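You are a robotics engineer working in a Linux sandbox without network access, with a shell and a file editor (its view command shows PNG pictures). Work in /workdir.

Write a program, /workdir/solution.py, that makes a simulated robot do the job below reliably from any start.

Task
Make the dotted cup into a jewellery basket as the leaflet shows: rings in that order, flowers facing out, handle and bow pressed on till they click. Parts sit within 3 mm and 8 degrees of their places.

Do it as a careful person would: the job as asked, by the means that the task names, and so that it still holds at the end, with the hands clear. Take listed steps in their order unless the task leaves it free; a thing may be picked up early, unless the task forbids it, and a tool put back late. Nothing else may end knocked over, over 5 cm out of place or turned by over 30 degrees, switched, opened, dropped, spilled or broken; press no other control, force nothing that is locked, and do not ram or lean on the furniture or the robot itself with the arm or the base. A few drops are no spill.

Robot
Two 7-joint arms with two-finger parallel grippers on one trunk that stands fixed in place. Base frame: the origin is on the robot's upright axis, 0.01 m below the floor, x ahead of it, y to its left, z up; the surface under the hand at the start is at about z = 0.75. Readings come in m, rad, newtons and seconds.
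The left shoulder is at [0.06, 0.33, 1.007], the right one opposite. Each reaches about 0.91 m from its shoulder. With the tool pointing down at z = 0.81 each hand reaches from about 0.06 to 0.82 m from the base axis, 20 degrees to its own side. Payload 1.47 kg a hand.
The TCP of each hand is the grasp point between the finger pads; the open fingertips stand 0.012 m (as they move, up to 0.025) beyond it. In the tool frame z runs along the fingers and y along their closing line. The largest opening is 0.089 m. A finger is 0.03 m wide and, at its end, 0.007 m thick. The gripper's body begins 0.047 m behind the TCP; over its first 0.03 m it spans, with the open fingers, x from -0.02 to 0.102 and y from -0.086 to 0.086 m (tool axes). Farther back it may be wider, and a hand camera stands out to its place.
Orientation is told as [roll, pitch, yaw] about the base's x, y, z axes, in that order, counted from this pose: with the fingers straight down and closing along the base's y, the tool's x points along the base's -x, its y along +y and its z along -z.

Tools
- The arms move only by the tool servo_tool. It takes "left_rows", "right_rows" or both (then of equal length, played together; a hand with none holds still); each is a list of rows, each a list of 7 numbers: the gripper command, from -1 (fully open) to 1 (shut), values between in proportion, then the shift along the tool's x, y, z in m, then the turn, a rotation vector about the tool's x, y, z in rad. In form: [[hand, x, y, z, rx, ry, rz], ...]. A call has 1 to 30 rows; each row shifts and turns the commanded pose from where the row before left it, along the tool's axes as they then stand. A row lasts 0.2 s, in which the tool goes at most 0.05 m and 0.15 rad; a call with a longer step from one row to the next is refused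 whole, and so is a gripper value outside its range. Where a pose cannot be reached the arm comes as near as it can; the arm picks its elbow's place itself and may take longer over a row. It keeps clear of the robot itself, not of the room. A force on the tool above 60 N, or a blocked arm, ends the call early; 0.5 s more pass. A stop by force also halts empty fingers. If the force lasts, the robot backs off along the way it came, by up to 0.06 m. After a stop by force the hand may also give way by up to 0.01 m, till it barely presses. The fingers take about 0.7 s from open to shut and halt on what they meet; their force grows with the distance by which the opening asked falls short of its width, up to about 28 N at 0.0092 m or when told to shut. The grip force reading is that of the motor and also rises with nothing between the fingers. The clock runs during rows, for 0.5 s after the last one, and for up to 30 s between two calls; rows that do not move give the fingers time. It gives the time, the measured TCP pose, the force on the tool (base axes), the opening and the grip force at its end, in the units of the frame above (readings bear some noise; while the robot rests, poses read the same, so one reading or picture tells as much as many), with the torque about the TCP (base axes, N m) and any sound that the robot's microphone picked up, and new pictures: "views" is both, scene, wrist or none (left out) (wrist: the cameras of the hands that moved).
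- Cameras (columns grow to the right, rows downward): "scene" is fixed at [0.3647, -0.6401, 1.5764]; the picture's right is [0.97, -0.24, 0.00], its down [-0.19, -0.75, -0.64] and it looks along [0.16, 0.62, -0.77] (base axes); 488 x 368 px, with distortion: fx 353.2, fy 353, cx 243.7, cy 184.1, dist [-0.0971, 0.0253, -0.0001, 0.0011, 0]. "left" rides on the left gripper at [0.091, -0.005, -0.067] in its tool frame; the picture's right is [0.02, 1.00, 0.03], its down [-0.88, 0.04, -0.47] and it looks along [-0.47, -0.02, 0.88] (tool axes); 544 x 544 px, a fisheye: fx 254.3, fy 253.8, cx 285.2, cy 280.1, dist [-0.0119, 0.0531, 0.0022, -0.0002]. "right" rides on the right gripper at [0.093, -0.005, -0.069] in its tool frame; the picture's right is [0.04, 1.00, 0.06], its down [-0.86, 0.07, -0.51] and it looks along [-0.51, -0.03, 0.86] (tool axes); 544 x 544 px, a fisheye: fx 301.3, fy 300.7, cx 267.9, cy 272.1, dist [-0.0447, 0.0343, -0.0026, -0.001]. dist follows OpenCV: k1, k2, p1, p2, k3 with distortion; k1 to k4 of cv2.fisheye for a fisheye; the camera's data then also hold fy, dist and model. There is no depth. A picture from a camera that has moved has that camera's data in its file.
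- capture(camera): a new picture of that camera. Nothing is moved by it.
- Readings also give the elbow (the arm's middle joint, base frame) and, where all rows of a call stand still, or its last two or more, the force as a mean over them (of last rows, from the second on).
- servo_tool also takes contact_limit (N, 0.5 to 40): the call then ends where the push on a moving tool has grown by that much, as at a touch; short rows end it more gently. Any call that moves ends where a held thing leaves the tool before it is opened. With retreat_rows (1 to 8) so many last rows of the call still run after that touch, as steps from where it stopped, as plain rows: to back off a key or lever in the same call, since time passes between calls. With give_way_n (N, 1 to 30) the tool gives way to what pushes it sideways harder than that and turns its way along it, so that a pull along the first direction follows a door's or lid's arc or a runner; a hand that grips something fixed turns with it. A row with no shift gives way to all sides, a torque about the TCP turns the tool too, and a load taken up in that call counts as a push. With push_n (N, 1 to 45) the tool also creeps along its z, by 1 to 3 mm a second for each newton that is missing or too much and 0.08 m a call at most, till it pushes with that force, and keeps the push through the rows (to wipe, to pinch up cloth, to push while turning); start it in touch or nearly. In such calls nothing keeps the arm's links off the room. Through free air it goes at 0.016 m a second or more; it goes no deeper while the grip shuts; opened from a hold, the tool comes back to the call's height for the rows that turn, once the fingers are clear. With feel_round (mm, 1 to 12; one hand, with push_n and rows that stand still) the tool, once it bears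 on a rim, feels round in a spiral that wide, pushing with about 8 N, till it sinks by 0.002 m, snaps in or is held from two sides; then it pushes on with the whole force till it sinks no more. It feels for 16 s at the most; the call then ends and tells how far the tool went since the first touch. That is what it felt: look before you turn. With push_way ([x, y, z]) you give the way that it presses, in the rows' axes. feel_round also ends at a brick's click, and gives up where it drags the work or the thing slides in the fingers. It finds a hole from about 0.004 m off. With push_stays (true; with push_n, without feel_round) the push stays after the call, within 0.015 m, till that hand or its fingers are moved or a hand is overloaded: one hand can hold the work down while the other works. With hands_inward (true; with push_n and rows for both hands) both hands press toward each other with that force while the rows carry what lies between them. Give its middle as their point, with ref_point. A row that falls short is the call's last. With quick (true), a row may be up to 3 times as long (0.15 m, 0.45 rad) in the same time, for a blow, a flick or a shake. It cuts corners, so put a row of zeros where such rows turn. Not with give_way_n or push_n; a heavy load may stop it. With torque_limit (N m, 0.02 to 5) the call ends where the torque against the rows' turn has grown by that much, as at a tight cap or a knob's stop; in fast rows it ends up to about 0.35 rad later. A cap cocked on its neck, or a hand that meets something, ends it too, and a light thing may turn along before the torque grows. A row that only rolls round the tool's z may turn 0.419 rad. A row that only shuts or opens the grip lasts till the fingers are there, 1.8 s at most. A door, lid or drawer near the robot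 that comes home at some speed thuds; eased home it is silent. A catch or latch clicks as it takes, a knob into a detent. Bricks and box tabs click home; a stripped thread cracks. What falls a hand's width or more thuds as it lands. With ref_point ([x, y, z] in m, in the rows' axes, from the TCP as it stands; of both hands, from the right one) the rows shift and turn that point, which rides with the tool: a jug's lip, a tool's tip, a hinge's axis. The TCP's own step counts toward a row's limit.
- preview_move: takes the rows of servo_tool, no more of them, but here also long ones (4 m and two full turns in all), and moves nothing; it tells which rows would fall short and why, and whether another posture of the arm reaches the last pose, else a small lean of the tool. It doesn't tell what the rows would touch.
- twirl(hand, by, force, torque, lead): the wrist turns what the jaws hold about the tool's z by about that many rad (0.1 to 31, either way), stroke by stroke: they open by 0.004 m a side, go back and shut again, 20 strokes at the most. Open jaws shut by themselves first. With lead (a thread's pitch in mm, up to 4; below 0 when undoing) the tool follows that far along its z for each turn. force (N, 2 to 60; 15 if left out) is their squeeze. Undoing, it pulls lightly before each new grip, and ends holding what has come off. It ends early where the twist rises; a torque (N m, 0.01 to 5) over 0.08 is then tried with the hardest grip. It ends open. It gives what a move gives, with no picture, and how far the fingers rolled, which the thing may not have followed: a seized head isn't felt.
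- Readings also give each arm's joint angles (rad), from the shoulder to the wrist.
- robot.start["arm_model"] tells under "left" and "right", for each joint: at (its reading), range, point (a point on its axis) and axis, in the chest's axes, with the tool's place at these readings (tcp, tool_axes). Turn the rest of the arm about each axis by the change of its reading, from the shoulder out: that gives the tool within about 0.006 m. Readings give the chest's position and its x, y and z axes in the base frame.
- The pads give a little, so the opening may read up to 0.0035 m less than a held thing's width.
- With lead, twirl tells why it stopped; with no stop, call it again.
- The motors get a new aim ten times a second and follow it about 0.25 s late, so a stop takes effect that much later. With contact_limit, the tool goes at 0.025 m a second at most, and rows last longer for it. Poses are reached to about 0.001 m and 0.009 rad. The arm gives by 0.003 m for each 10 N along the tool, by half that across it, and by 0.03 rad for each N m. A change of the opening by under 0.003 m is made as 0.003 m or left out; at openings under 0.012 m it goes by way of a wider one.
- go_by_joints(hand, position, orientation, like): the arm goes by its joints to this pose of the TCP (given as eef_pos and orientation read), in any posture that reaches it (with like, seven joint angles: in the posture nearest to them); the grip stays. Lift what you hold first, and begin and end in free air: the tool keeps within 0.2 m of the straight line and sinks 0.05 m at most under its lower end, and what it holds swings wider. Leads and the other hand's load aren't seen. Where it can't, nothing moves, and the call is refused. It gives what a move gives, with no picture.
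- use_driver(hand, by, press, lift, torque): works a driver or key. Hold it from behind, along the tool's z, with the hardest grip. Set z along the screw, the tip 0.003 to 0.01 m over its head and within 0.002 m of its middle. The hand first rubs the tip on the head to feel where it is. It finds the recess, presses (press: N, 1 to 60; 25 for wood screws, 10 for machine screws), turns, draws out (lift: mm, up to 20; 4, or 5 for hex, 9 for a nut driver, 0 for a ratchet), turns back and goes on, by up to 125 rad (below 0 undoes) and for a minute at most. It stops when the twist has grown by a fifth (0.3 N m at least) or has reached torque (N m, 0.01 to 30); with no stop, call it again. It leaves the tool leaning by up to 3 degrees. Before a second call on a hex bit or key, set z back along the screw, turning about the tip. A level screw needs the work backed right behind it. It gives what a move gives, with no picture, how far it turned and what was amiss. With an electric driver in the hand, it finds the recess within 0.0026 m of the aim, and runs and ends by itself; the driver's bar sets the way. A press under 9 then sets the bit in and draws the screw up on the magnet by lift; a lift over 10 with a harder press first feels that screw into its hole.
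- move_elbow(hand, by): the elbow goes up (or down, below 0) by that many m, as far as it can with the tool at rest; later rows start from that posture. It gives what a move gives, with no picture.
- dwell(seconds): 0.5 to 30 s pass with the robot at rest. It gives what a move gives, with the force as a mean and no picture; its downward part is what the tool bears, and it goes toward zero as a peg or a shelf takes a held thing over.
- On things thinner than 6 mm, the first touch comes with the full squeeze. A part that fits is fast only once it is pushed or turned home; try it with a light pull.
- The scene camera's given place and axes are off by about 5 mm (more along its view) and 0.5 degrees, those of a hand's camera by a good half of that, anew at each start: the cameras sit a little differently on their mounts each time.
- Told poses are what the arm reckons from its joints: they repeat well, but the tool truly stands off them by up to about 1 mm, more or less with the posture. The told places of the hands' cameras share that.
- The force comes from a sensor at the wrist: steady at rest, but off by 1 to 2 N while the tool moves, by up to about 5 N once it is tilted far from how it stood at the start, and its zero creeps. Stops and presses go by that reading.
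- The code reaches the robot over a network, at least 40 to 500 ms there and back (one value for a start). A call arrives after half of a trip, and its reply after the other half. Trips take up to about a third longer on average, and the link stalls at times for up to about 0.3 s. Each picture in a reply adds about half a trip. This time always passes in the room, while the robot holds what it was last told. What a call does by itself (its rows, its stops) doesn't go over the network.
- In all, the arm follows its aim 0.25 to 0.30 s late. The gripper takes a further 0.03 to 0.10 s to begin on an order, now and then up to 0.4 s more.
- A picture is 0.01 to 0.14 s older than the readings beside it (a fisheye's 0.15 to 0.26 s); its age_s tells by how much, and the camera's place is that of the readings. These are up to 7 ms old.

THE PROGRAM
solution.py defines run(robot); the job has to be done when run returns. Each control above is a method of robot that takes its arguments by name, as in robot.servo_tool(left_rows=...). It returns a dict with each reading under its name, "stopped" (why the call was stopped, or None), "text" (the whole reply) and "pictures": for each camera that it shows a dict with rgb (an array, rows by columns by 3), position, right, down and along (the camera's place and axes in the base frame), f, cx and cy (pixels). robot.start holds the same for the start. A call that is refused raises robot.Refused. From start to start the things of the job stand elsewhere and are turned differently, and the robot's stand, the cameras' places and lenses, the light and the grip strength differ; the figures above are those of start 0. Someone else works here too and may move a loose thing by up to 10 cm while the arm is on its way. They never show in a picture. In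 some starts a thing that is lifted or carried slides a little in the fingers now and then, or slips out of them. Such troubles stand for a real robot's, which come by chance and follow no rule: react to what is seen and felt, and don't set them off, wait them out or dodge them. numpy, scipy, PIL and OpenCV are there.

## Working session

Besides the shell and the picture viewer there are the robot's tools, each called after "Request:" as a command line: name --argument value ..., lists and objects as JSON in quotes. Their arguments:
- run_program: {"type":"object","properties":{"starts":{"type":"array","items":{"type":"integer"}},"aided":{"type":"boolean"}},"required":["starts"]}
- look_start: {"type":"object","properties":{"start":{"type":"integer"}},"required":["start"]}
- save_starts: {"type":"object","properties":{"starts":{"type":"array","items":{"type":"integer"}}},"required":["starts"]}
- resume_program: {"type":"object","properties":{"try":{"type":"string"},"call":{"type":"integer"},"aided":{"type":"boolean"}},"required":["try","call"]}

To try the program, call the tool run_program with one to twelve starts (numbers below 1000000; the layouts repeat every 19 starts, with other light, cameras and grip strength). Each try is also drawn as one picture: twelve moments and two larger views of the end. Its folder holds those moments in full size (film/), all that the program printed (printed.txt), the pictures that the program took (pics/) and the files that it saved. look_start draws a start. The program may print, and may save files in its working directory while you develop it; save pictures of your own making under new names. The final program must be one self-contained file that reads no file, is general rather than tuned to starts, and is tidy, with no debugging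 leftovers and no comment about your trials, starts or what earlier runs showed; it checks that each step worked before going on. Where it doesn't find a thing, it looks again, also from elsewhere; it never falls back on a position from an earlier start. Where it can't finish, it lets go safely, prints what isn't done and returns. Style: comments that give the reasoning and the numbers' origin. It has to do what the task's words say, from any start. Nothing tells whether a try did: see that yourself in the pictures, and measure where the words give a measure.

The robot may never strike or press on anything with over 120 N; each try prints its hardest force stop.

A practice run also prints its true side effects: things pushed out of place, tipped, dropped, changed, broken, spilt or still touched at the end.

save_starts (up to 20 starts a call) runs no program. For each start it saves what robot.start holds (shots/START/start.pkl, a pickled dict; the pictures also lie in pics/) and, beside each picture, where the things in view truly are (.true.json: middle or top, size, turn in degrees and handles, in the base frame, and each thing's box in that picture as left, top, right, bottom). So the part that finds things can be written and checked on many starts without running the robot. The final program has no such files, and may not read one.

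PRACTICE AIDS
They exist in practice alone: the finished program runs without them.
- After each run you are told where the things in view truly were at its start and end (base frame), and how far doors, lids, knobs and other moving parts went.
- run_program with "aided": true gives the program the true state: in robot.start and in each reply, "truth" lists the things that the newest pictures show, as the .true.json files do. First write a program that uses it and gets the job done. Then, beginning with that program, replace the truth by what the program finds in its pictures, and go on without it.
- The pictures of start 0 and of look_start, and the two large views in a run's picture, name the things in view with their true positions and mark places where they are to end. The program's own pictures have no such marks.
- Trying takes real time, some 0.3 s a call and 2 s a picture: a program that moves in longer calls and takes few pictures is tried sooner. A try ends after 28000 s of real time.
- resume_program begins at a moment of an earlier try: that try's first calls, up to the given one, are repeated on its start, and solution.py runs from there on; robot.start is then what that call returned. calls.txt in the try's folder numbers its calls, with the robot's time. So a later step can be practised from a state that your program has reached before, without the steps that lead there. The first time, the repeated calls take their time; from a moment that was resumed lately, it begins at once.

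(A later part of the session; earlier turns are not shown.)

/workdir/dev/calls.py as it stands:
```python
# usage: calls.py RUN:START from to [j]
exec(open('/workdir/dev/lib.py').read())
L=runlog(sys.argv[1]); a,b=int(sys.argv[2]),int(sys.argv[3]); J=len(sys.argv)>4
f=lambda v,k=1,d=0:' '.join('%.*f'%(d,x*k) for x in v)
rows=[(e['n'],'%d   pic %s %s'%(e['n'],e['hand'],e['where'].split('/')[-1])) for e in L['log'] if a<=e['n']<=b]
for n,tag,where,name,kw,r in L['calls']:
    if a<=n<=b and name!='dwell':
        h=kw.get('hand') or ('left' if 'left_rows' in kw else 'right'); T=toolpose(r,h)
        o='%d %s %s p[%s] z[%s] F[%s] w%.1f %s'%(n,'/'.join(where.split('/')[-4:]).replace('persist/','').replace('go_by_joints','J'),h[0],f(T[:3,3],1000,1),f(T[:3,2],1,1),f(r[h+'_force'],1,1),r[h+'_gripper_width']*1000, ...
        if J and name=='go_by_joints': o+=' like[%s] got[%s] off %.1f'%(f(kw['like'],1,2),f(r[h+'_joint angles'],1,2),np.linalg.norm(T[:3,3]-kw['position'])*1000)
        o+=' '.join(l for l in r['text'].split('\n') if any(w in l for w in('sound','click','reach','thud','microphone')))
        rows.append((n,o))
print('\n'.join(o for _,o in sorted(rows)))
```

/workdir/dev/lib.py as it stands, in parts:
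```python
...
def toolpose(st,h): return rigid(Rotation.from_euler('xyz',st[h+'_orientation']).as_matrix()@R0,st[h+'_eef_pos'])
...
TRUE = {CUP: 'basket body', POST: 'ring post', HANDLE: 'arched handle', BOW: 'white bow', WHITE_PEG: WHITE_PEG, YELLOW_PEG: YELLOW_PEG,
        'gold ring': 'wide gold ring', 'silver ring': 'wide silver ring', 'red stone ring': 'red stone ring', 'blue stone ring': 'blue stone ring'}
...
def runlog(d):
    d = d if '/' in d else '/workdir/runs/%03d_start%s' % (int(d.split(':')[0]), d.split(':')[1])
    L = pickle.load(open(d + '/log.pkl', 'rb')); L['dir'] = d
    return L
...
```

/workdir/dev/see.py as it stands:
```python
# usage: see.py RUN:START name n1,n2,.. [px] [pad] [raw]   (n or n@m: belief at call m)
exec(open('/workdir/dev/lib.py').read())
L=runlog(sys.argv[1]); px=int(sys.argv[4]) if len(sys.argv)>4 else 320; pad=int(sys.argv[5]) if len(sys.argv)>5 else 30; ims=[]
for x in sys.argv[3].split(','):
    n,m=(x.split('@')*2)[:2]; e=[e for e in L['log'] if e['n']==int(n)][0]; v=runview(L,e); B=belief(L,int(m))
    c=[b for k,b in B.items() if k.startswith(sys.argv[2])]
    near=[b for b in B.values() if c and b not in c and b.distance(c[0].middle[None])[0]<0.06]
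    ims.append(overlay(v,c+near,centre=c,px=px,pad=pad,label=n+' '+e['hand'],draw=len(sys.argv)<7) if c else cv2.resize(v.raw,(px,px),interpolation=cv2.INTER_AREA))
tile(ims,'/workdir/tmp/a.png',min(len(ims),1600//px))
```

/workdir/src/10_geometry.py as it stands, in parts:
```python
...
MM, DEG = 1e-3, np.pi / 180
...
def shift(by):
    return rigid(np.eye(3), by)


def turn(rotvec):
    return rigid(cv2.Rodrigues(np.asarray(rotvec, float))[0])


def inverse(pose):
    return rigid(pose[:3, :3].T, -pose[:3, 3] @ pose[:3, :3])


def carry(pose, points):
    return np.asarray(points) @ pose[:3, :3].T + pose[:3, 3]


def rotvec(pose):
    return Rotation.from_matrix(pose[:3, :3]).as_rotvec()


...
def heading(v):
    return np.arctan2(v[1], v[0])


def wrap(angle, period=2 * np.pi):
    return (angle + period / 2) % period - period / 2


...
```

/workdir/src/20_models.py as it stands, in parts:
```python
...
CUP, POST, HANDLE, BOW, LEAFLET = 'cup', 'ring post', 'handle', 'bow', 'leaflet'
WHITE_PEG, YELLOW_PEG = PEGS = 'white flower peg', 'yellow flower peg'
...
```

View /workdir/runs/016_start17/film.png

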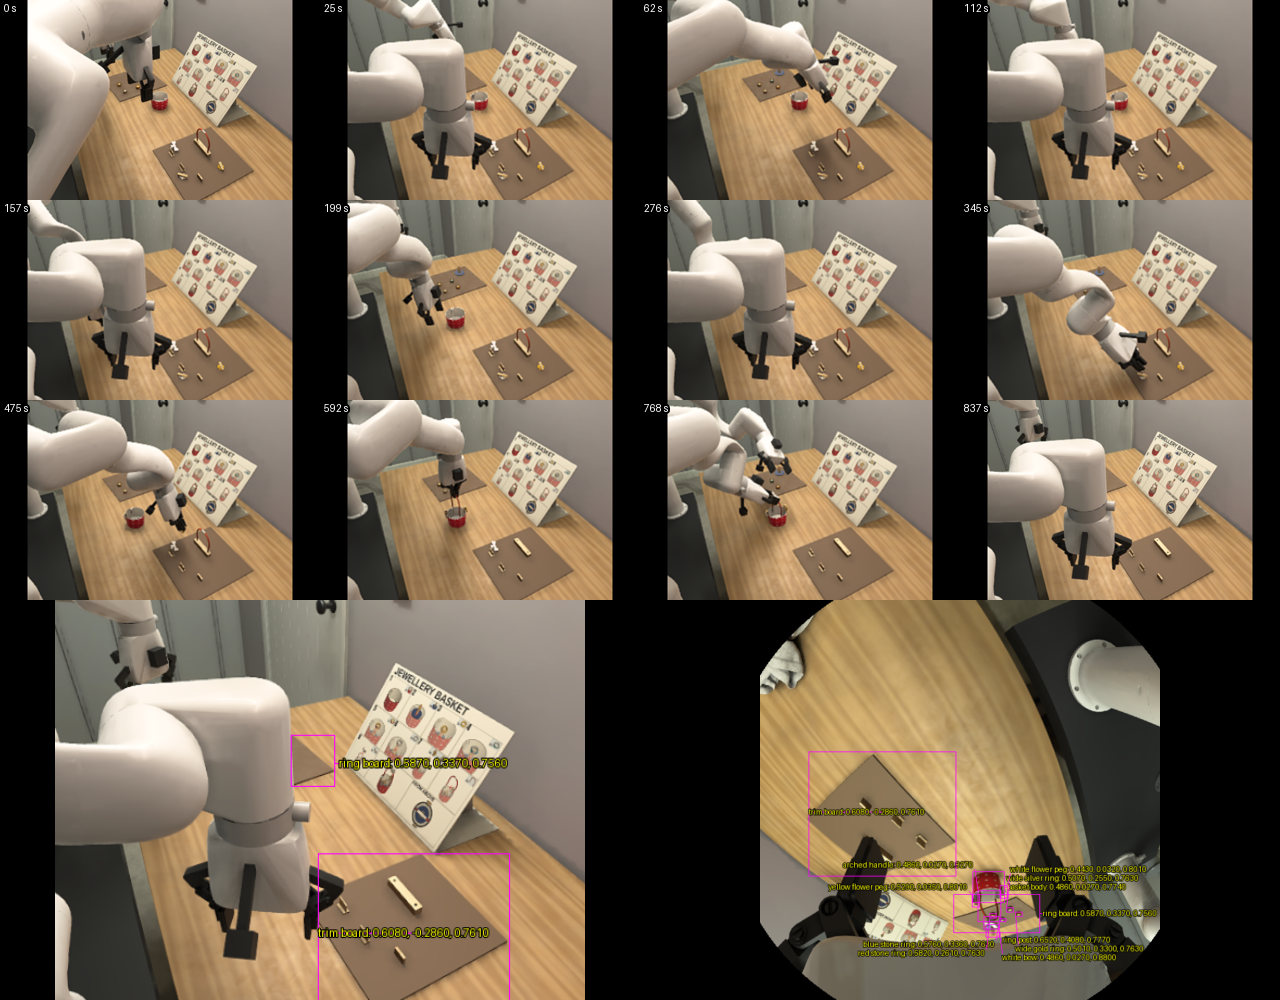

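```bash
cd /workdir && grep -v push runs/016_start6/notes.txt | cut -c1-130; grep -B3 -A2 snap runs/016_start6/notes.txt | cut -c1-100; grep -E "push (white|yello)" runs/016_start6/notes.txt | cut -c1-60; cat > dev/rel.py <<'E'
# usage: rel.py RUN:START  : true poses of parts relative to the cup, whenever they change
exec(open('/workdir/dev/lib.py').read())
L=runlog(sys.argv[1]); last={}; size=[x for k,x in L['beliefs'][-1][1].items() if k!=LEAFLET][0][1]
for e in L['log']:
    T=e['truth']; c=T.get('basket body')
    if not c: continue
    C=shift(np.r_[c['centre'][:2],c['foot_top_z'][0]])@turn(Z*c['yaw']*DEG)
    for n,m in TRUE.items():
        t=T.get(m)
        if not t or (len(sys.argv)>2 and not any(n.startswith(k) for k in sys.argv[2].split(','))): continue
        p=carry(inverse(C),t['centre'])/MM/size
        v=np.r_[p,wrap((t['yaw']-c['yaw'])*DEG)/DEG,t['tilt']] if n!=CUP else np.r_[np.array(c['centre'])/MM,c['yaw'],c['tilt']]
        if (n==CUP or np.hypot(*p[:2])<60) and (n not in last or np.abs(v-last[n]).max()>0.6):
            last[n]=v; print(e['n'],e['where'].split('/')[-1][:8],n[:8],np.round(v,1))
E
python3 dev/rel.py 16:17 white,yel,cup,han,bow
```

```text
60: {'leafle': 0.96, 'cup': 0.56, 'ring b': 0.74, 'trim b': 0.8, 'ring p': 0.83, 'handle': 0.86, 'gold r': 0.77, 'silver': 0.76, '
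182: 0.95 740.29
326: align white flower peg 0.59 [ -1.68  -0.06 -17.14] [ 0.09 -0.16  2.8 ]
330: align white flower peg 0.51 [ 0.66  0.37 -1.21] [ 0.1  -2.1  -0.24]
334: align white flower peg 0.53 [ 0.14 -0.43  0.09] [-0.25  0.7   0.41]
337: touch white left 0.45 F [-0.2 -0.2  1.6] w 7.7 stopped in row 22 (r []
361: seated white flower peg 0.59 [ -0.25 -35.87  35.11] [-3.75  0.24 -2.36]
437: align yellow flower peg 0.7 [  2.33   1.7  -18.95] [ 0.92 -0.31  0.34]
441: align yellow flower peg 0.67 [ 0.07 -0.2   0.49] [-0.1  -0.54 -0.34]
445: align yellow flower peg 0.69 [-0.2  -0.36  0.38] [-1.07  0.05 -0.65]
449: align yellow flower peg 0.74 [ 0.09  0.73 -0.03] [-0.39  1.24  0.69]
452: touch yello left -0.38 F [0.3 0.2 0.6] w 7.7 stopped in row 24 (r []
485: seated yellow flower peg 0.22 [ 1.95 44.83 31.34] [2.76 0.29 1.85]
524: align handle 0.83 [ -5.03   0.34 -18.39] [ 0.9  -0.05 -3.89]
528: align handle 0.79 [-0.68  1.22 -2.19] [ 1.13 -0.08  0.4 ]
532: align handle 0.75 [ 0.27 -1.83  1.83] [-1.8   0.03  0.07]
536: align handle 0.76 [-0.38  0.23 -0.11] [-0.11 -0.23 -0.16]
540: touch handl left -0.44 F [ 0.3 -0.1  1. ] w 4.5 stopped in row 10 (r ['heard: snap']
616: seated handle 0.33 [-3.41 -0.9  13.38] [ 0.86 -0.52  0.09]
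694: align bow 0.37 [ -0.06  -1.12 -16.45] [-2.12  0.04 -0.46]
698: align bow 0.52 [-1.67  0.13 -1.53] [ 2.9   3.86 -0.21]
702: align bow 0.43 [ 0.19 -1.09 -0.5 ] [ 0.23 -1.66  0.66]
706: align bow 0.51 [0.22 0.36 0.76] [-0.46 -0.47 -0.06]
709: touch bow left 11.27 F [-0.1  0.   0.6] w 43.5 stopped in row 3 (ri []
785: seated bow -0.15 [ 8.8  -0.11 73.52] [-4.67  0.49 -0.64]
528: align handle 0.79 [-0.68  1.22 -2.19] [ 1.13 -0.08  0.4 ]
532: align handle 0.75 [ 0.27 -1.83  1.83] [-1.8   0.03  0.07]
536: align handle 0.76 [-0.38  0.23 -0.11] [-0.11 -0.23 -0.16]
540: touch handl left -0.44 F [ 0.3 -0.1  1. ] w 4.5 stopped in row 10 (r ['heard: snap']
544: push handl left -0.54 F [0.1 0.2 2.6] w 4.5  []
546: push handl left -0.64 F [-0.2  0.   4.4] w 4.5  []
--
731: push bow left 9.44 F [-0.2 -0.7 15.4] w 43.5  []
733: push bow left 9.34 F [-0.2 -0.3 15.8] w 43.5  []
735: push bow left 9.13 F [ 0.1 -0.5 17.5] w 43.5  []
737: push bow left 8.94 F [-0.4 -0.9 18.6] w 43.5  ['heard: snaptime: 1018.5']
740: push bow left 8.53 F [-0.2 -1.  21.5] w 43.5  []
742: push bow left 8.23 F [-0.1 -0.3 22.6] w 43.5  []
341: push white left 0.15 F [-0.4  0.2  2.8] w 7.7  []
343: push white left -0.26 F [-0.3  0.6  4.9] w 7.7  []
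345: push white left -0.38 F [-0.6 -0.3  5.1] w 7.7  []
347: push white left -0.7 F [-0.8  0.5  7.3] w 7.7  []
350: push white left -0.91 F [-1.1  0.1  8.9] w 7.7  []
352: push white left -1.01 F [-1.5 -0.3 11.4] w 7.7  []
354: push white left -1.34 F [-1.8 -0.8 13.5] w 7.7  []
456: push yello left -0.8 F [1.  0.2 2.6] w 7.7  []
458: push yello left -1.3 F [ 0.7 -0.1  4. ] w 7.7  []
460: push yello left -1.83 F [ 0.7 -0.1  4.8] w 7.7  []
462: push yello left -2.19 F [1.  0.1 5.9] w 7.7  []
465: push yello left -2.41 F [1.2 0.1 6.3] w 7.7  []
467: push yello left -2.62 F [ 1.4 -0.1  7.8] w 7.7  []
469: push yello left -3.08 F [ 1.9 -0.3  9.4] w 7.7  []
471: push yello left -3.23 F [1.8 0.  9.7] w 7.7  []
474: push yello left -3.79 F [ 2.2 -0.1 10.5] w 7.7  []
476: push yello left -4.21 F [ 1.9 -0.1 11.3] w 7.7  []
478: push yello left -4.87 F [ 2.2 -0.3 12.5] w 7.7  []
8 sight_fi cup [620.  84. 774. -62.   0.]
88 take cup [620.  85. 814. -61.   1.]
92 set_down cup [380.   0. 814. -90.   1.]
102 close_up cup [380.  -1. 774. -89.   0.]
120 close_up cup [472.  21. 774. -89.   0.]
247 align white fl [ -0.6 -37.2  89.2   0.    3. ]
251 align white fl [  1.1 -42.8  70.6  -2.    5. ]
252 align white fl [  1.1 -42.8  70.6  -1.    5. ]
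255 align white fl [  1.1 -41.8  71.6   0.    4. ]
259 align white fl [  0.2 -42.8  70.6   2.    4. ]
266 EXPERIME cup [471.  21. 774. -89.   0.]
266 EXPERIME white fl [  0.2 -40.   51.1   3.    3. ]
275 EXPERIME cup [471.  21. 773. -89.   0.]
275 EXPERIME white fl [ -0.7 -40.   50.2   3.    3. ]
287 install cup [470.  22. 774. -89.   0.]
287 install white fl [  0.2 -40.   51.1   0.    8. ]
331 align yellow f [ -0.2  39.   88.3 179.    2. ]
335 align yellow f [  -1.1   41.8   71.6 -180.     4. ]
339 align yellow f [ -0.2  41.8  70.6 179.    4. ]
343 align yellow f [ -1.1  41.8  71.6 179.    4. ]
350 EXPERIME cup [471.  22. 774. -88.   0.]
350 EXPERIME white fl [ -1.4 -39.9  51.1  -1.    8. ]
350 EXPERIME yellow f [  0.5  40.9  51.1 178.    4. ]
359 EXPERIME cup [472.  21. 774. -86.   1.]
359 EXPERIME white fl [ -5.6 -39.7  51.1  -9.   10. ]
359 EXPERIME yellow f [  0.9  40.   50.2 177.    4. ]
368 EXPERIME cup [473.  21. 774. -86.   2.]
368 EXPERIME white fl [ -6.4 -38.7  53.   -9.    9. ]
368 EXPERIME yellow f [  0.1  41.   51.1 177.    3. ]
378 install cup [478.  23. 774. -86.   0.]
378 install white fl [-11.1 -38.4  51.1 -14.    9. ]
378 install yellow f [  1.9  39.9  51.1 177.    8. ]
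415 align handle [ -1.3  -5.5 119.  176.    0. ]
419 align handle [   0.9   -0.1  101.3 -180.     1. ]
423 align handle [  0.    0.  100.4 179.    1. ]
427 align handle [  -0.1   -0.9  101.3 -180.     1. ]
428 align handle [  -0.1   -0.9  100.4 -180.     1. ]
434 EXPERIME cup [478.  24. 774. -86.   0.]
434 EXPERIME handle [   0.9   -0.1   77.1 -180.     0. ]
434 EXPERIME white fl [-10.1 -38.4  51.1 -14.    9. ]
434 EXPERIME yellow f [  1.9  40.9  51.1 177.    8. ]
443 EXPERIME cup [479.  24. 773. -86.   0.]
443 EXPERIME handle [   0.9   -0.1   76.2 -180.     0. ]
443 EXPERIME white fl [-10.2 -39.3  51.1 -14.    9. ]
443 EXPERIME yellow f [  1.9  39.9  51.1 177.    8. ]
452 EXPERIME cup [479.  24. 774. -86.   0.]
452 EXPERIME handle [  -0.     0.    75.3 -180.     0. ]
452 EXPERIME white fl [-11.1 -38.4  51.1 -14.    9. ]
452 EXPERIME yellow f [  0.9  40.   51.1 177.    8. ]
461 EXPERIME cup [480.  25. 773. -86.   0.]
461 EXPERIME handle [   0.1    0.9   75.3 -180.     0. ]
461 EXPERIME white fl [-10.1 -38.4  51.1 -14.    9. ]
461 EXPERIME yellow f [  1.9  40.9  50.2 177.    9. ]
470 EXPERIME cup [481.  25. 773. -86.   0.]
470 EXPERIME handle [  -0.     0.    75.3 -180.     0. ]
470 EXPERIME white fl [-10.1 -38.4  50.2 -12.    9. ]
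470 EXPERIME yellow f [  1.9  40.9  50.2 176.    9. ]
479 EXPERIME cup [482.  26. 773. -86.   0.]
479 EXPERIME white fl [ -8.4 -39.5  50.2  -9.   11. ]
479 EXPERIME yellow f [  2.8  39.9  50.2 174.    9. ]
488 EXPERIME cup [482.  25. 774. -86.   0.]
488 EXPERIME white fl [ -8.4 -40.4  51.1  -9.   11. ]
488 EXPERIME yellow f [  4.6  39.7  51.1 171.   11. ]
497 EXPERIME cup [481.  25. 773. -86.   0.]
497 EXPERIME white fl [ -8.4 -39.5  50.2  -9.   11. ]
497 EXPERIME yellow f [  4.7  40.7  50.2 171.   11. ]
507 install cup [482.  25. 774. -86.   0.]
507 install white fl [ -8.4 -40.4  51.1  -9.   11. ]
507 install yellow f [  4.6  39.7  51.1 171.   11. ]
544 align bow [  -1.2   -3.6  145.  -178.     2. ]
548 align bow [  -0.    0.  132. -176.    2.]
552 align bow [  -1.9   -0.8  137.6 -179.     2. ]
556 align bow [  -2.8   -0.7  136.6 -177.     3. ]
562 EXPERIME cup [482.  27. 774. -80.   0.]
562 EXPERIME bow [  0.    0.  125.5 178.    3. ]
562 EXPERIME white fl [-10.6 -38.7  51.1 -14.    9. ]
562 EXPERIME yellow f [  0.5  40.5  51.1 178.    8. ]
571 EXPERIME bow [  0.    0.  124.5 178.    4. ]
580 EXPERIME cup [483.  29. 773. -80.   0.]
580 EXPERIME bow [  0.8  -1.1 124.5 178.    4. ]
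580 EXPERIME white fl [-10.6 -38.7  50.2 -14.    9. ]
580 EXPERIME yellow f [  1.4  40.3  51.1 178.    8. ]
589 EXPERIME bow [ -0.    0.  124.5 178.    3. ]
589 EXPERIME yellow f [  0.5  40.5  51.1 178.    8. ]
598 EXPERIME cup [484.  30. 773. -80.   0.]
598 EXPERIME bow [ -0.2  -0.9 124.5 178.    3. ]
598 EXPERIME white fl [-10.8 -39.6  50.2 -14.    9. ]
598 EXPERIME yellow f [  0.5  40.5  50.2 178.    8. ]
607 EXPERIME cup [484.  31. 773. -80.   0.]
607 EXPERIME bow [ -0.2  -0.9 123.6 178.    3. ]
607 EXPERIME white fl [-10.6 -38.7  50.2 -14.    9. ]
616 EXPERIME cup [484.  32. 773. -80.   0.]
616 EXPERIME bow [ -0.2  -0.9 124.5 179.    0. ]
616 EXPERIME white fl [-10.8 -39.6  50.2 -14.    9. ]
616 EXPERIME yellow f [  1.3  39.4  50.2 178.    8. ]
625 EXPERIME cup [483.  32. 773. -80.   0.]
625 EXPERIME bow [ -0.    0.  123.6 179.    0. ]
625 EXPERIME white fl [ -9.7 -38.9  50.2 -14.    9. ]
625 EXPERIME yellow f [  0.5  40.5  50.2 179.    8. ]
635 install cup [486.  27. 774. -80.   0.]
635 install bow [ -0.    0.  124.5 179.    0. ]
635 install white fl [-11.5 -38.6  51.1 -14.    9. ]
635 install yellow f [ -0.4  40.6  51.1 179.    8. ]
```

```bash
cd /workdir && python3 dev/calls.py 16:17 520 562 | cut -c1-130 | grep -v "/J"; python3 dev/see.py 16:17 bow 532@533,544@546,545@546,556@558,557@558,571,635@637,636@637 400 40
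```

```text
523 install/take/jaws r p[557.1 -189.0 819.9] z[-0.7 0.2 -0.7] F[-0.5 -0.1 0.3] w59.5 
525   pic right take
526 install/take/line r p[556.7 -189.9 819.9] z[-0.7 0.2 -0.7] F[-0.6 0.1 -0.3] w59.5 
527 install/take/line r p[556.9 -189.2 793.5] z[-0.7 0.2 -0.7] F[0.0 0.2 -0.2] w59.5 
529   pic right take
530 install/take/line r p[556.9 -189.3 793.8] z[-0.7 0.2 -0.7] F[-0.1 0.3 0.0] w59.5 
531 install/take/line r p[557.5 -189.1 779.2] z[-0.7 0.2 -0.7] F[0.0 0.3 -0.5] w59.5 
532 install/take/jaws r p[556.7 -189.0 779.6] z[-0.7 0.2 -0.7] F[-0.3 0.4 -0.2] w49.6 
533 install/take/line r p[556.5 -188.8 795.7] z[-0.7 0.2 -0.7] F[-0.1 0.4 -0.3] w49.6 
534 install/take/rise/line r p[556.5 -188.9 819.5] z[-0.7 0.2 -0.7] F[0.0 0.5 -0.4] w49.6 
536   pic right take
537 install/bring/rise/line r p[556.8 -189.5 911.3] z[-0.7 0.2 -0.7] F[-0.2 0.1 -0.2] w49.6 
544   pic right align
545   pic left align
546 install/align/line r p[459.9 21.5 897.4] z[0.7 0.1 -0.7] F[-1.3 1.3 0.3] w49.6 
548   pic right align
549   pic left align
550 install/align/line r p[459.6 24.5 904.6] z[0.7 0.1 -0.7] F[-1.1 0.7 0.2] w49.6 
552   pic right align
553   pic left align
554 install/align/line r p[459.4 24.2 903.2] z[0.7 0.1 -0.7] F[-1.3 0.9 0.4] w49.6 
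556   pic right align
557   pic left align
558 install/align/line r p[459.2 22.8 902.9] z[0.7 0.1 -0.7] F[-1.3 0.6 0.4] w49.6 
560 install/EXPERIMENT/line r p[459.8 23.4 890.9] z[0.7 0.1 -0.7] F[-1.6 0.8 1.8] w49.6 stopped in row 16 (right hand): the force 
562   pic left EXPERIMENTTraceback (most recent call last):
  File "/workdir/dev/see.py", line 5, in <module>
    n,m=(x.split('@')*2)[:2]; e=[e for e in L['log'] if e['n']==int(n)][0]; v=runview(L,e); B=belief(L,int(m))
                                ~~~~~~~~~~~~~~~~~~~~~~~~~~~~~~~~~~~~~~~^^^
IndexError: list index out of range
```

```bash
cd /workdir && python3 dev/see.py 16:17 bow 536@536,544@545,545@545,556@557,557@557,571,635@636,636@636 400 40
```

```text
(no output)
```

View /workdir/tmp/a.png

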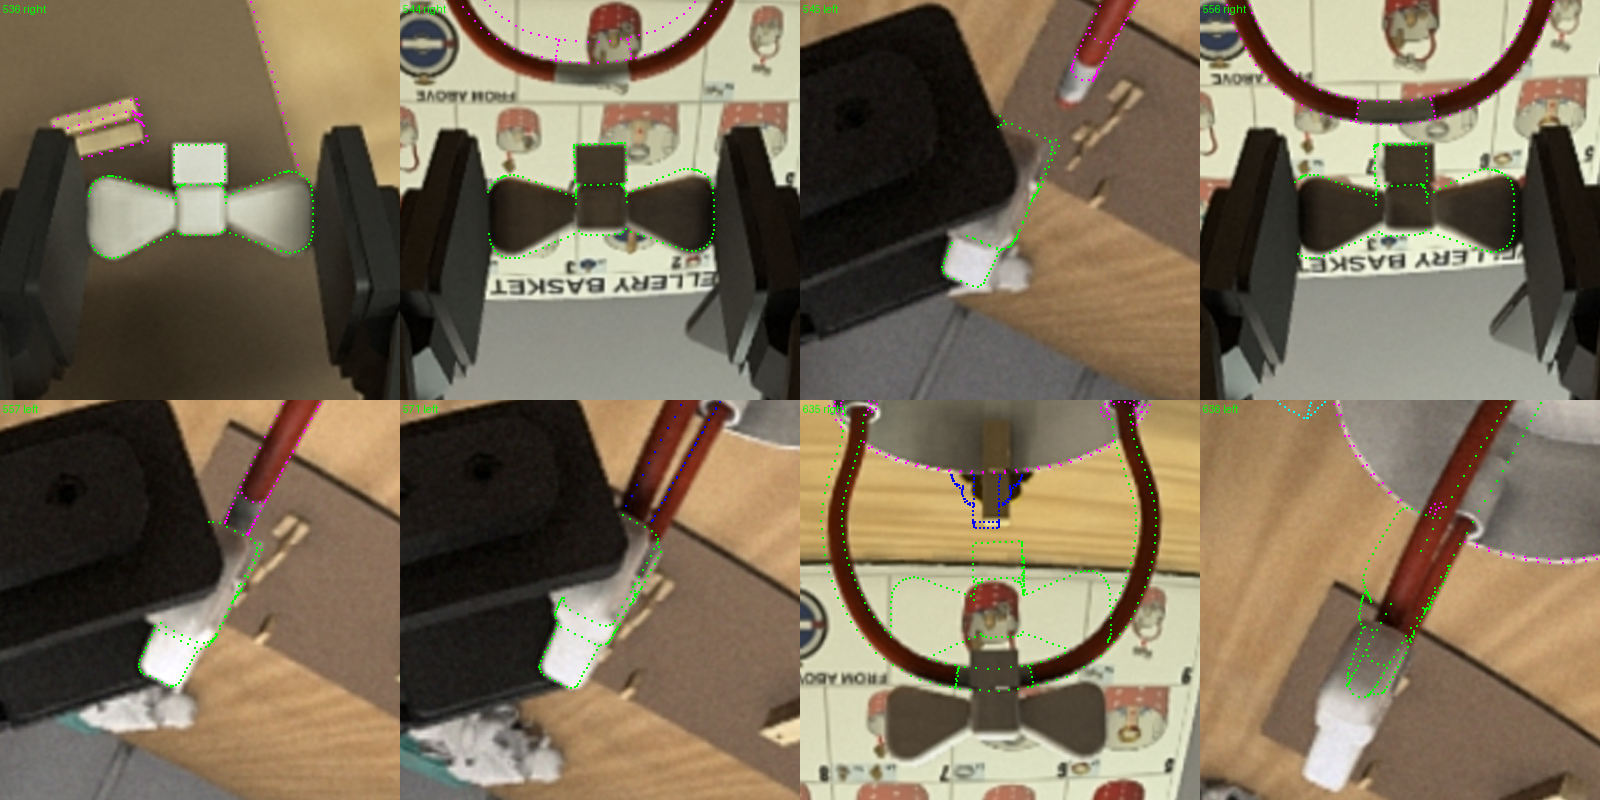

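```bash
cd /workdir && cat > dev/flow.py <<'E'
# usage: flow.py RUN:START : compact sequence of phases
exec(open('/workdir/dev/lib.py').read())
L=runlog(sys.argv[1]); last=None; out=[]
skip={'session','body','persist','install','travel','go_by_joints','go','line','settle','rise','jaws','look_at','close_ups','park','open_up','tour','sight_fingers','run','job','make_basket'}
for n,tag,where,name,kw,r in L['calls']:
    w=[x for x in where.split('/') if x not in skip]; k=(tag,'/'.join(w[:2]))
    if k!=last: out.append(('\n[%s] '%tag[:8] if not last or last[0]!=tag else '')+'%d:%s'%(n,k[1])); last=k
    if r['stopped'] and 'as was asked' not in r['stopped']: out.append('<%d %s>'%(n,r['stopped'][:70]))
    for l in r['text'].split('\n'):
        if 'heard' in l: out.append('<%d %s>'%(n,l[:14]))
print(' '.join(out))
E
python3 dev/flow.py 16:6; python3 dev/rel.py 16:6 white,yel,cup,han,bow | awk '$2!="EXPERIME" && $2!="align"'
```

```text
[survey] 1:survey 
[cup] 61:fetch_cup/inspect 72:clear_hands 74:fetch_cup/inspect 125:fetch_cup/take 140:fetch_cup/set_down 148:gauge 
[white fl] 183:inspect 193:take 209:bring <210 stopped (right hand): the held thing left the tool; the commanded pose> 211:clear_hands 215:inspect/survey 252:inspect 264:lay_ready/take 279:lay_ready/set_down 289:inspect 301:take 318:bring 322: 324:align 336:EXPERIMENT 355:let_go 358: 
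[yellow f] 362:inspect 373:lay_ready/take 389:lay_ready/set_down 399:inspect 413:take 430:bring 433: 435:align 451:EXPERIMENT 479:let_go 482: 
[handle] 486:clear_hands 490:inspect 500:take 517:bring 520: 522:align 538:EXPERIMENT <540 heard: snap> 610:let_go 613: 
[bow] 617:inspect 629:lay_ready/take 645:lay_ready/set_down 655:inspect 669:take 686:bring 690: 692:align 708:EXPERIMENT <736 heard: snap> <766 stopped in row 2 (right hand): the held thing left the tool; the comma> 779:let_go 782:
7 sight_fi cup [713. 106. 765. -53.   0.]
64 close_up cup [643. 131. 765. -54.   0.]
139 take cup [643. 131. 806. -53.   1.]
142 set_down cup [381.   0. 807. -90.   1.]
152 close_up cup [380.  -1. 765. -90.   0.]
360 install cup [381.   1. 765. -89.   0.]
360 install white fl [  0.4 -40.1  50.6  -1.    8. ]
484 install cup [373.   2. 765. -91.   0.]
484 install white fl [ -2.5 -39.1  50.6  -9.    6. ]
484 install yellow f [  -0.7   41.1   50.6 -179.     8. ]
615 install cup [377.   4. 765. -91.   0.]
615 install handle [-0.   0.  74.9  0.   0. ]
615 install white fl [ -6.7 -40.2  50.6  -9.   11. ]
615 install yellow f [  -4.9   40.    50.6 -171.    11. ]
784 install cup [377.   9. 765. -91.   0.]
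784 install yellow f [  -3.9   41.1   50.6 -174.     9. ]
```

```bash
cd /workdir && python3 dev/calls.py 16:6 203 213 | cut -c1-150; python3 dev/calls.py 16:6 478 492 j| cut -c1-210; python3 - <<'E'
exec(open('/workdir/dev/lib.py').read())
L=runlog('16:6')
for e in L['log']:
    if e['n'] in range(200,265): t=e['truth'][WHITE_PEG]; print(e['n'],t['centre'],t['yaw'],t['tilt'], end=' | ')
for r in ('16:6','13:4','13:13'):
  for c in runlog(r)['calls']:
    if 'left the tool' in c[5]['text']: print('\n',r,c[0],c[5]['time'],c[3],repr(c[5]['text'][:200]))
E
```

```text
203 install/take/line r p[638.3 -299.2 786.8] z[0.1 0.2 -1.0] F[0.2 0.5 0.2] w17.6 
204 install/take/jaws r p[638.6 -299.3 786.1] z[0.1 0.2 -1.0] F[0.1 0.6 0.5] w7.7 
205 install/take/line r p[638.6 -299.4 803.3] z[0.1 0.2 -1.0] F[0.0 0.6 0.2] w7.7 
206 install/take/rise/line r p[639.0 -299.6 826.2] z[0.1 0.2 -1.0] F[0.1 0.4 0.0] w7.7 
208   pic right take
209 install/bring/rise/line r p[638.4 -299.3 847.5] z[0.1 0.2 -1.0] F[0.0 0.8 0.0] w7.7 
210 bring/go/travel/J r p[418.8 -31.0 854.9] z[-0.2 0.1 -1.0] F[-2.2 3.5 -0.3] w0.0 stopped (right hand): the held thing left the tool; the commanded 
211 body/clear_hands/line r p[423.8 -35.3 915.4] z[-0.2 0.1 -1.0] F[-0.1 0.3 0.0] w0.0 
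212 clear_hands/park/travel/J r p[414.1 -220.5 980.4] z[-0.1 0.1 -1.0] F[-0.1 0.6 0.3] w0.0 
213 clear_hands/park/travel/J r p[330.3 -359.9 999.4] z[0.0 0.0 -1.0] F[-0.2 0.5 0.2] w0.0 
479 install/let_go/jaws r p[395.8 3.9 802.9] z[0.7 -0.0 -0.7] F[0.5 0.8 0.8] w11.5 
480 install/let_go/line r p[393.6 2.1 811.0] z[0.7 -0.0 -0.7] F[0.4 1.0 0.8] w11.5 
481 install/let_go/rise/line r p[393.7 2.7 850.9] z[0.7 -0.0 -0.7] F[0.6 0.8 0.6] w11.5 
482 install/open_up/jaws r p[393.7 2.6 851.2] z[0.7 -0.0 -0.7] F[0.4 0.8 0.7] w89.0 
484   pic right install
485   pic left install
486 clear_hands/park/travel/J l p[415.4 199.0 947.7] z[-0.2 -0.4 -0.9] F[0.5 -0.4 0.0] w89.0  like[0.08 -0.15 0.00 2.29 0.50 1.25 2.03] got[0.07 -0.15 0.02 2.29 0.50 1.25 2.03] off 1.0
487 clear_hands/park/travel/J l p[329.2 359.7 1000.3] z[-0.0 -0.0 -1.0] F[0.2 0.2 -0.4] w89.0  like[-0.11 -0.73 0.00 2.56 0.00 1.31 2.03] got[-0.12 -0.73 0.01 2.56 0.01 1.31 2.03] off 0.9
488 clear_hands/park/travel/J r p[447.0 -269.2 953.7] z[0.3 -0.4 -0.8] F[0.3 0.2 0.7] w89.0  like[0.38 -0.33 0.04 2.50 -0.68 0.96 0.49] got[0.43 -0.33 -0.01 2.50 -0.69 0.97 0.50] off 0.7
489 clear_hands/park/travel/J r p[330.8 -360.1 999.6] z[-0.0 0.0 -1.0] F[0.6 0.7 0.3] w89.0  like[-0.11 -0.73 0.00 2.56 0.00 1.31 2.03] got[-0.14 -0.72 0.02 2.56 0.02 1.31 2.02] off 0.9
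490 close_ups/look_at/travel/J r p[541.8 -292.9 978.3] z[0.2 0.0 -1.0] F[0.4 0.7 0.4] w89.0  like[0.06 -0.08 0.01 2.15 0.01 0.90 1.19] got[0.08 -0.08 -0.01 2.15 0.01 0.91 1.20] off 0.3
491 close_ups/look_at/travel/J r p[697.6 -156.4 851.4] z[0.3 0.1 -0.9] F[0.2 1.1 0.3] w89.0  like[0.27 0.56 0.00 1.74 0.01 0.50 0.37] got[0.26 0.56 0.00 1.75 0.01 0.50 0.37] off 1.2
201 [0.643, -0.296, 0.756] 138.0 0 | 208 [0.644, -0.296, 0.796] 138.0 1 | 217 [0.448, -0.002, 0.746] -36.0 90 | 220 [0.448, -0.002, 0.746] -36.0 90 | 224 [0.448, -0.002, 0.746] -36.0 90 | 228 [0.448, -0.002, 0.746] -36.0 90 | 231 [0.448, -0.002, 0.746] -36.0 90 | 235 [0.448, -0.002, 0.746] -36.0 90 | 238 [0.448, -0.002, 0.746] -36.0 90 | 242 [0.448, -0.002, 0.746] -36.0 90 | 246 [0.448, -0.002, 0.746] -36.0 90 | 249 [0.448, -0.002, 0.746] -36.0 90 | 255 [0.448, -0.002, 0.746] -36.0 90 | 259 [0.448, -0.002, 0.746] -36.0 90 | 263 [0.448, -0.002, 0.746] -36.0 90 | 
 16:6 210 316.5 go_by_joints 'time: 316.5\nleft_eef_pos: [0.3291, 0.3594, 0.9998]\nleft_orientation: [0.0, 0.0, -1.005]\nleft_force: [-1.3, 0.1, 0.5]\nleft_moment: [-0.01, -0.11, 0.0]\nleft_gripper_width: 0.089\nleft_finger_force: 0.0\nl'

 16:6 766 1045.5 servo_tool 'time: 1045.5\nleft_eef_pos: [0.3368, 0.0469, 0.9433]\nleft_orientation: [0.712, -0.822, -2.372]\nleft_force: [0.8, -0.4, 0.2]\nleft_moment: [0.04, 0.05, -0.1]\nleft_gripper_width: 0.089\nleft_finger_force: '

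 13:4 327 483.7 go_by_joints 'time: 483.7\nleft_eef_pos: [0.3306, 0.3604, 1.0002]\nleft_orientation: [0.002, -0.005, -1.002]\nleft_force: [0.0, 0.7, 0.2]\nleft_moment: [-0.1, -0.04, 0.03]\nleft_gripper_width: 0.0888\nleft_finger_force: '

 13:13 226 365.9 go_by_joints 'time: 365.9\nleft_eef_pos: [0.3792, 0.0007, 0.8416]\nleft_orientation: [-0.014, 0.025, 2.36]\nleft_force: [0.0, 0.1, 0.4]\nleft_moment: [-0.02, 0.0, 0.01]\nleft_gripper_width: 0.0\nleft_finger_force: 22.1\nl'
```

```bash
cd /workdir && python3 - <<'E'
exec(open('/workdir/dev/lib.py').read())
for r,a,b in (('16:17',412,433),('16:6',520,541),('16:17',330,349)):
    L=runlog(r); print(r)
    for c in L['calls']:
        if a<=c[0]<=b:
            S=[x for x in L['beliefs'] if x[0]>=c[0]][0][3]; aim=S['arms']['right']['aim']; T=toolpose(c[5],'right'); g=S['arms']['right']['grasp']; C=S['things'][CUP][1]
            print(c[0],c[3][:5],'aim',(aim[:3,3]*1000).round(1),'tool-aim',((T-aim)[:3,3]*1000).round(1),(rotvec(T@inverse(aim))/DEG).round(2),'grasp',(inverse(g)[:3,3]*1000).round(1),'cup',(C[:3,3]*1000).round(1),round(heading(C[:3,0])/DEG,1))
E
```

```text
16:17
412 go_by aim [471.7  23.6 963.4] tool-aim [ 0.1 -0.1  0.5] [-0.07 -0.05 -0.02] grasp [ -0.6  -0.4 108.8] cup [472.   22.7 747.8] -90.3
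413 go_by aim [471.7  23.6 933.4] tool-aim [0.9 0.4 0.5] [-0.07 -0.05 -0.08] grasp [ -0.6  -0.4 108.8] cup [472.   22.7 747.8] -90.3
414 dwell aim [471.7  23.6 933.4] tool-aim [0.8 0.2 0.3] [-0.06  0.06 -0.08] grasp [ -0.6  -0.4 108.8] cup [472.   22.7 747.8] -90.3
417 servo aim [477.3  21.1 913.5] tool-aim [ 0.5 -0.4  0.2] [0.23 0.1  0.09] grasp [ -0.6  -0.7 107.6] cup [478.1  22.2 747.4] -86.4
418 dwell aim [477.3  21.1 913.5] tool-aim [ 0.6 -0.4  0.6] [0.23 0.1  0.09] grasp [ -0.6  -0.7 107.6] cup [478.1  22.2 747.4] -86.4
421 servo aim [477.3  21.7 912.8] tool-aim [1.1 0.2 0.5] [-0.12 -0.   -0.09] grasp [ -0.6  -0.4 107.6] cup [478.3  22.2 747. ] -86.4
422 dwell aim [477.3  21.7 912.8] tool-aim [1.  0.1 0.3] [-0.12 -0.   -0.09] grasp [ -0.6  -0.4 107.6] cup [478.3  22.2 747. ] -86.4
425 servo aim [476.9  21.3 913.4] tool-aim [ 0.2 -0.3  0.6] [0.11 0.08 0.1 ] grasp [ -0.6  -0.4 107.8] cup [478.3  22.2 747.2] -86.4
426 dwell aim [476.9  21.3 913.4] tool-aim [ 0.3 -0.2  0.8] [0.11 0.08 0.1 ] grasp [ -0.6  -0.4 107.8] cup [478.3  22.2 747.2] -86.4
429 servo aim [477.4  21.5 912.9] tool-aim [0.3 0.8 0.2] [-0.23 -0.03  0.17] grasp [ -0.4  -0.4 107.8] cup [478.2  22.1 747. ] -86.3
430 dwell aim [477.4  21.5 912.9] tool-aim [0.2 0.6 0.1] [-0.12 -0.03  0.22] grasp [ -0.4  -0.4 107.8] cup [478.2  22.1 747. ] -86.3
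431 servo aim [477.4  21.5 912.9] tool-aim [  0.5   0.5 -18.9] [-0.23 -0.03  0.22] grasp [ -0.4  -0.4 107.8] cup [478.2  22.1 747. ] -86.3
432 servo aim [478.6  22.3 888. ] tool-aim [0. 0. 0.] [0. 0. 0.] grasp [ -0.4  -0.4 107.8] cup [478.2  22.1 747. ] -86.3
433 dwell aim [478.6  22.3 888. ] tool-aim [0. 0. 0.] [0. 0. 0.] grasp [ -0.4  -0.4 107.8] cup [478.2  22.1 747. ] -86.3
16:6
520 go_by aim [378.    0.5 908.6] tool-aim [-0.3 -0.2 -0.3] [ 0.15 -0.06  0.15] grasp [-18.7   0.8  97. ] cup [378.1   1.8 739.7] -87.3
521 go_by aim [378.    0.5 908.6] tool-aim [-0.2 -0.4 -0.3] [ 0.15 -0.06  0.15] grasp [-18.7   0.8  97. ] cup [378.1   1.8 739.7] -87.3
522 dwell aim [378.    0.5 908.6] tool-aim [-0.3 -0.2 -0.3] [ 0.15 -0.06  0.15] grasp [-18.7   0.8  97. ] cup [378.1   1.8 739.7] -87.3
525 servo aim [372.7  -0.7 890.2] tool-aim [0.1 0.1 0.2] [ 0.05 -0.01  0.14] grasp [-18.2   0.8  95.3] cup [372.9   2.3 740.8] -90.7
526 dwell aim [372.7  -0.7 890.2] tool-aim [0.4 0.2 0.5] [ 0.05 -0.01  0.14] grasp [-18.2   0.8  95.3] cup [372.9   2.3 740.8] -90.7
529 servo aim [371.9  -1.3 888. ] tool-aim [-0.   0.2  0.5] [-0.05 -0.17 -0.31] grasp [-19.2   0.9  93.7] cup [372.9   2.4 740.7] -90.4
530 dwell aim [371.9  -1.3 888. ] tool-aim [-0.   0.2  0.3] [-0.05 -0.06 -0.29] grasp [-19.2   0.9  93.7] cup [372.9   2.4 740.7] -90.4
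533 servo aim [372.2  -0.1 889.9] tool-aim [ 0.8 -0.4 -0.1] [0.04 0.16 0.1 ] grasp [-17.8   0.8  95.7] cup [372.8   2.3 740.8] -90.8
534 dwell aim [372.2  -0.1 889.9] tool-aim [ 0.8 -0.3  0.3] [0.04 0.16 0.1 ] grasp [-17.8   0.8  95.7] cup [372.8   2.3 740.8] -90.8
537 servo aim [371.5   0.3 889.8] tool-aim [0.1 0.4 0.4] [ 0.03 -0.11  0.15] grasp [-17.3   0.8  95.3] cup [372.8   2.6 741.1] -90.6
538 dwell aim [371.5   0.3 889.8] tool-aim [0.3 0.2 0.5] [ 0.15 -0.11  0.26] grasp [-17.3   0.8  95.3] cup [372.8   2.6 741.1] -90.6
539 servo aim [371.5   0.3 889.8] tool-aim [  0.3   0.1 -18.6] [ 0.03 -0.11  0.26] grasp [-17.3   0.8  95.3] cup [372.8   2.6 741.1] -90.6
540 servo aim [372.1   0.6 864.6] tool-aim [0. 0. 0.] [0. 0. 0.] grasp [-17.3   0.8  95.3] cup [372.8   2.6 741.1] -90.6
541 dwell aim [372.1   0.6 864.6] tool-aim [-0.1  0.   0. ] [0.   0.06 0.01] grasp [-17.3   0.8  95.3] cup [372.8   2.6 741.1] -90.6
16:17
330 dwell aim [490.2  22.5 860.4] tool-aim [ 0.6 -0.1  0.1] [ 0.12 -0.1  -0.06] grasp [11.  -0.2 40.8] cup [470.3  21.4 746.5] -89.2
333 servo aim [493.5  23.6 842.8] tool-aim [0.3 0.8 0.3] [ 0.1   0.11 -0.17] grasp [12.   0.1 40. ] cup [470.5  21.8 746.3] -88.8
334 dwell aim [493.5  23.6 842.8] tool-aim [0.1 0.6 0.5] [ 0.1   0.11 -0.11] grasp [12.   0.1 40. ] cup [470.5  21.8 746.3] -88.8
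337 servo aim [493.9  23.4 842.4] tool-aim [ 0.2 -0.4 -0.3] [ 0.29 -0.07  0.02] grasp [11.6 -0.  40.1] cup [470.6  21.9 746.4] -88.8
338 dwell aim [493.9  23.4 842.4] tool-aim [ 0.3 -0.4 -0.1] [ 0.29 -0.07  0.02] grasp [11.6 -0.  40.1] cup [470.6  21.9 746.4] -88.8
341 servo aim [493.8  24.6 843. ] tool-aim [-0.3 -0.2  0.3] [0.42 0.05 0.24] grasp [11.9 -0.1 40. ] cup [470.5  21.9 746.4] -88.8
342 dwell aim [493.8  24.6 843. ] tool-aim [-0.3 -0.3  0.2] [0.42 0.05 0.24] grasp [11.9 -0.1 40. ] cup [470.5  21.9 746.4] -88.8
345 servo aim [494.4  24.3 842.8] tool-aim [ 0.2 -0.5  0.2] [ 0.13 -0.03  0.04] grasp [11.6 -0.  40.1] cup [470.4  21.9 746.4] -88.7
346 dwell aim [494.4  24.3 842.8] tool-aim [ 0.1 -0.4  0.4] [ 0.13 -0.03  0.04] grasp [11.6 -0.  40.1] cup [470.4  21.9 746.4] -88.7
347 servo aim [494.4  24.3 842.8] tool-aim [ -0.4  -0.9 -15.5] [ 0.13 -0.03  0.16] grasp [11.6 -0.  40.1] cup [470.4  21.9 746.4] -88.7
348 servo aim [493.4  23.6 821.3] tool-aim [0. 0. 0.] [0. 0. 0.] grasp [11.6 -0.  40.1] cup [470.4  21.9 746.4] -88.7
349 dwell aim [493.4  23.6 821.3] tool-aim [0.1 0.  0. ] [0.08 0.12 0.08] grasp [11.6 -0.  40.1] cup [470.4  21.9 746.4] -88.7
```

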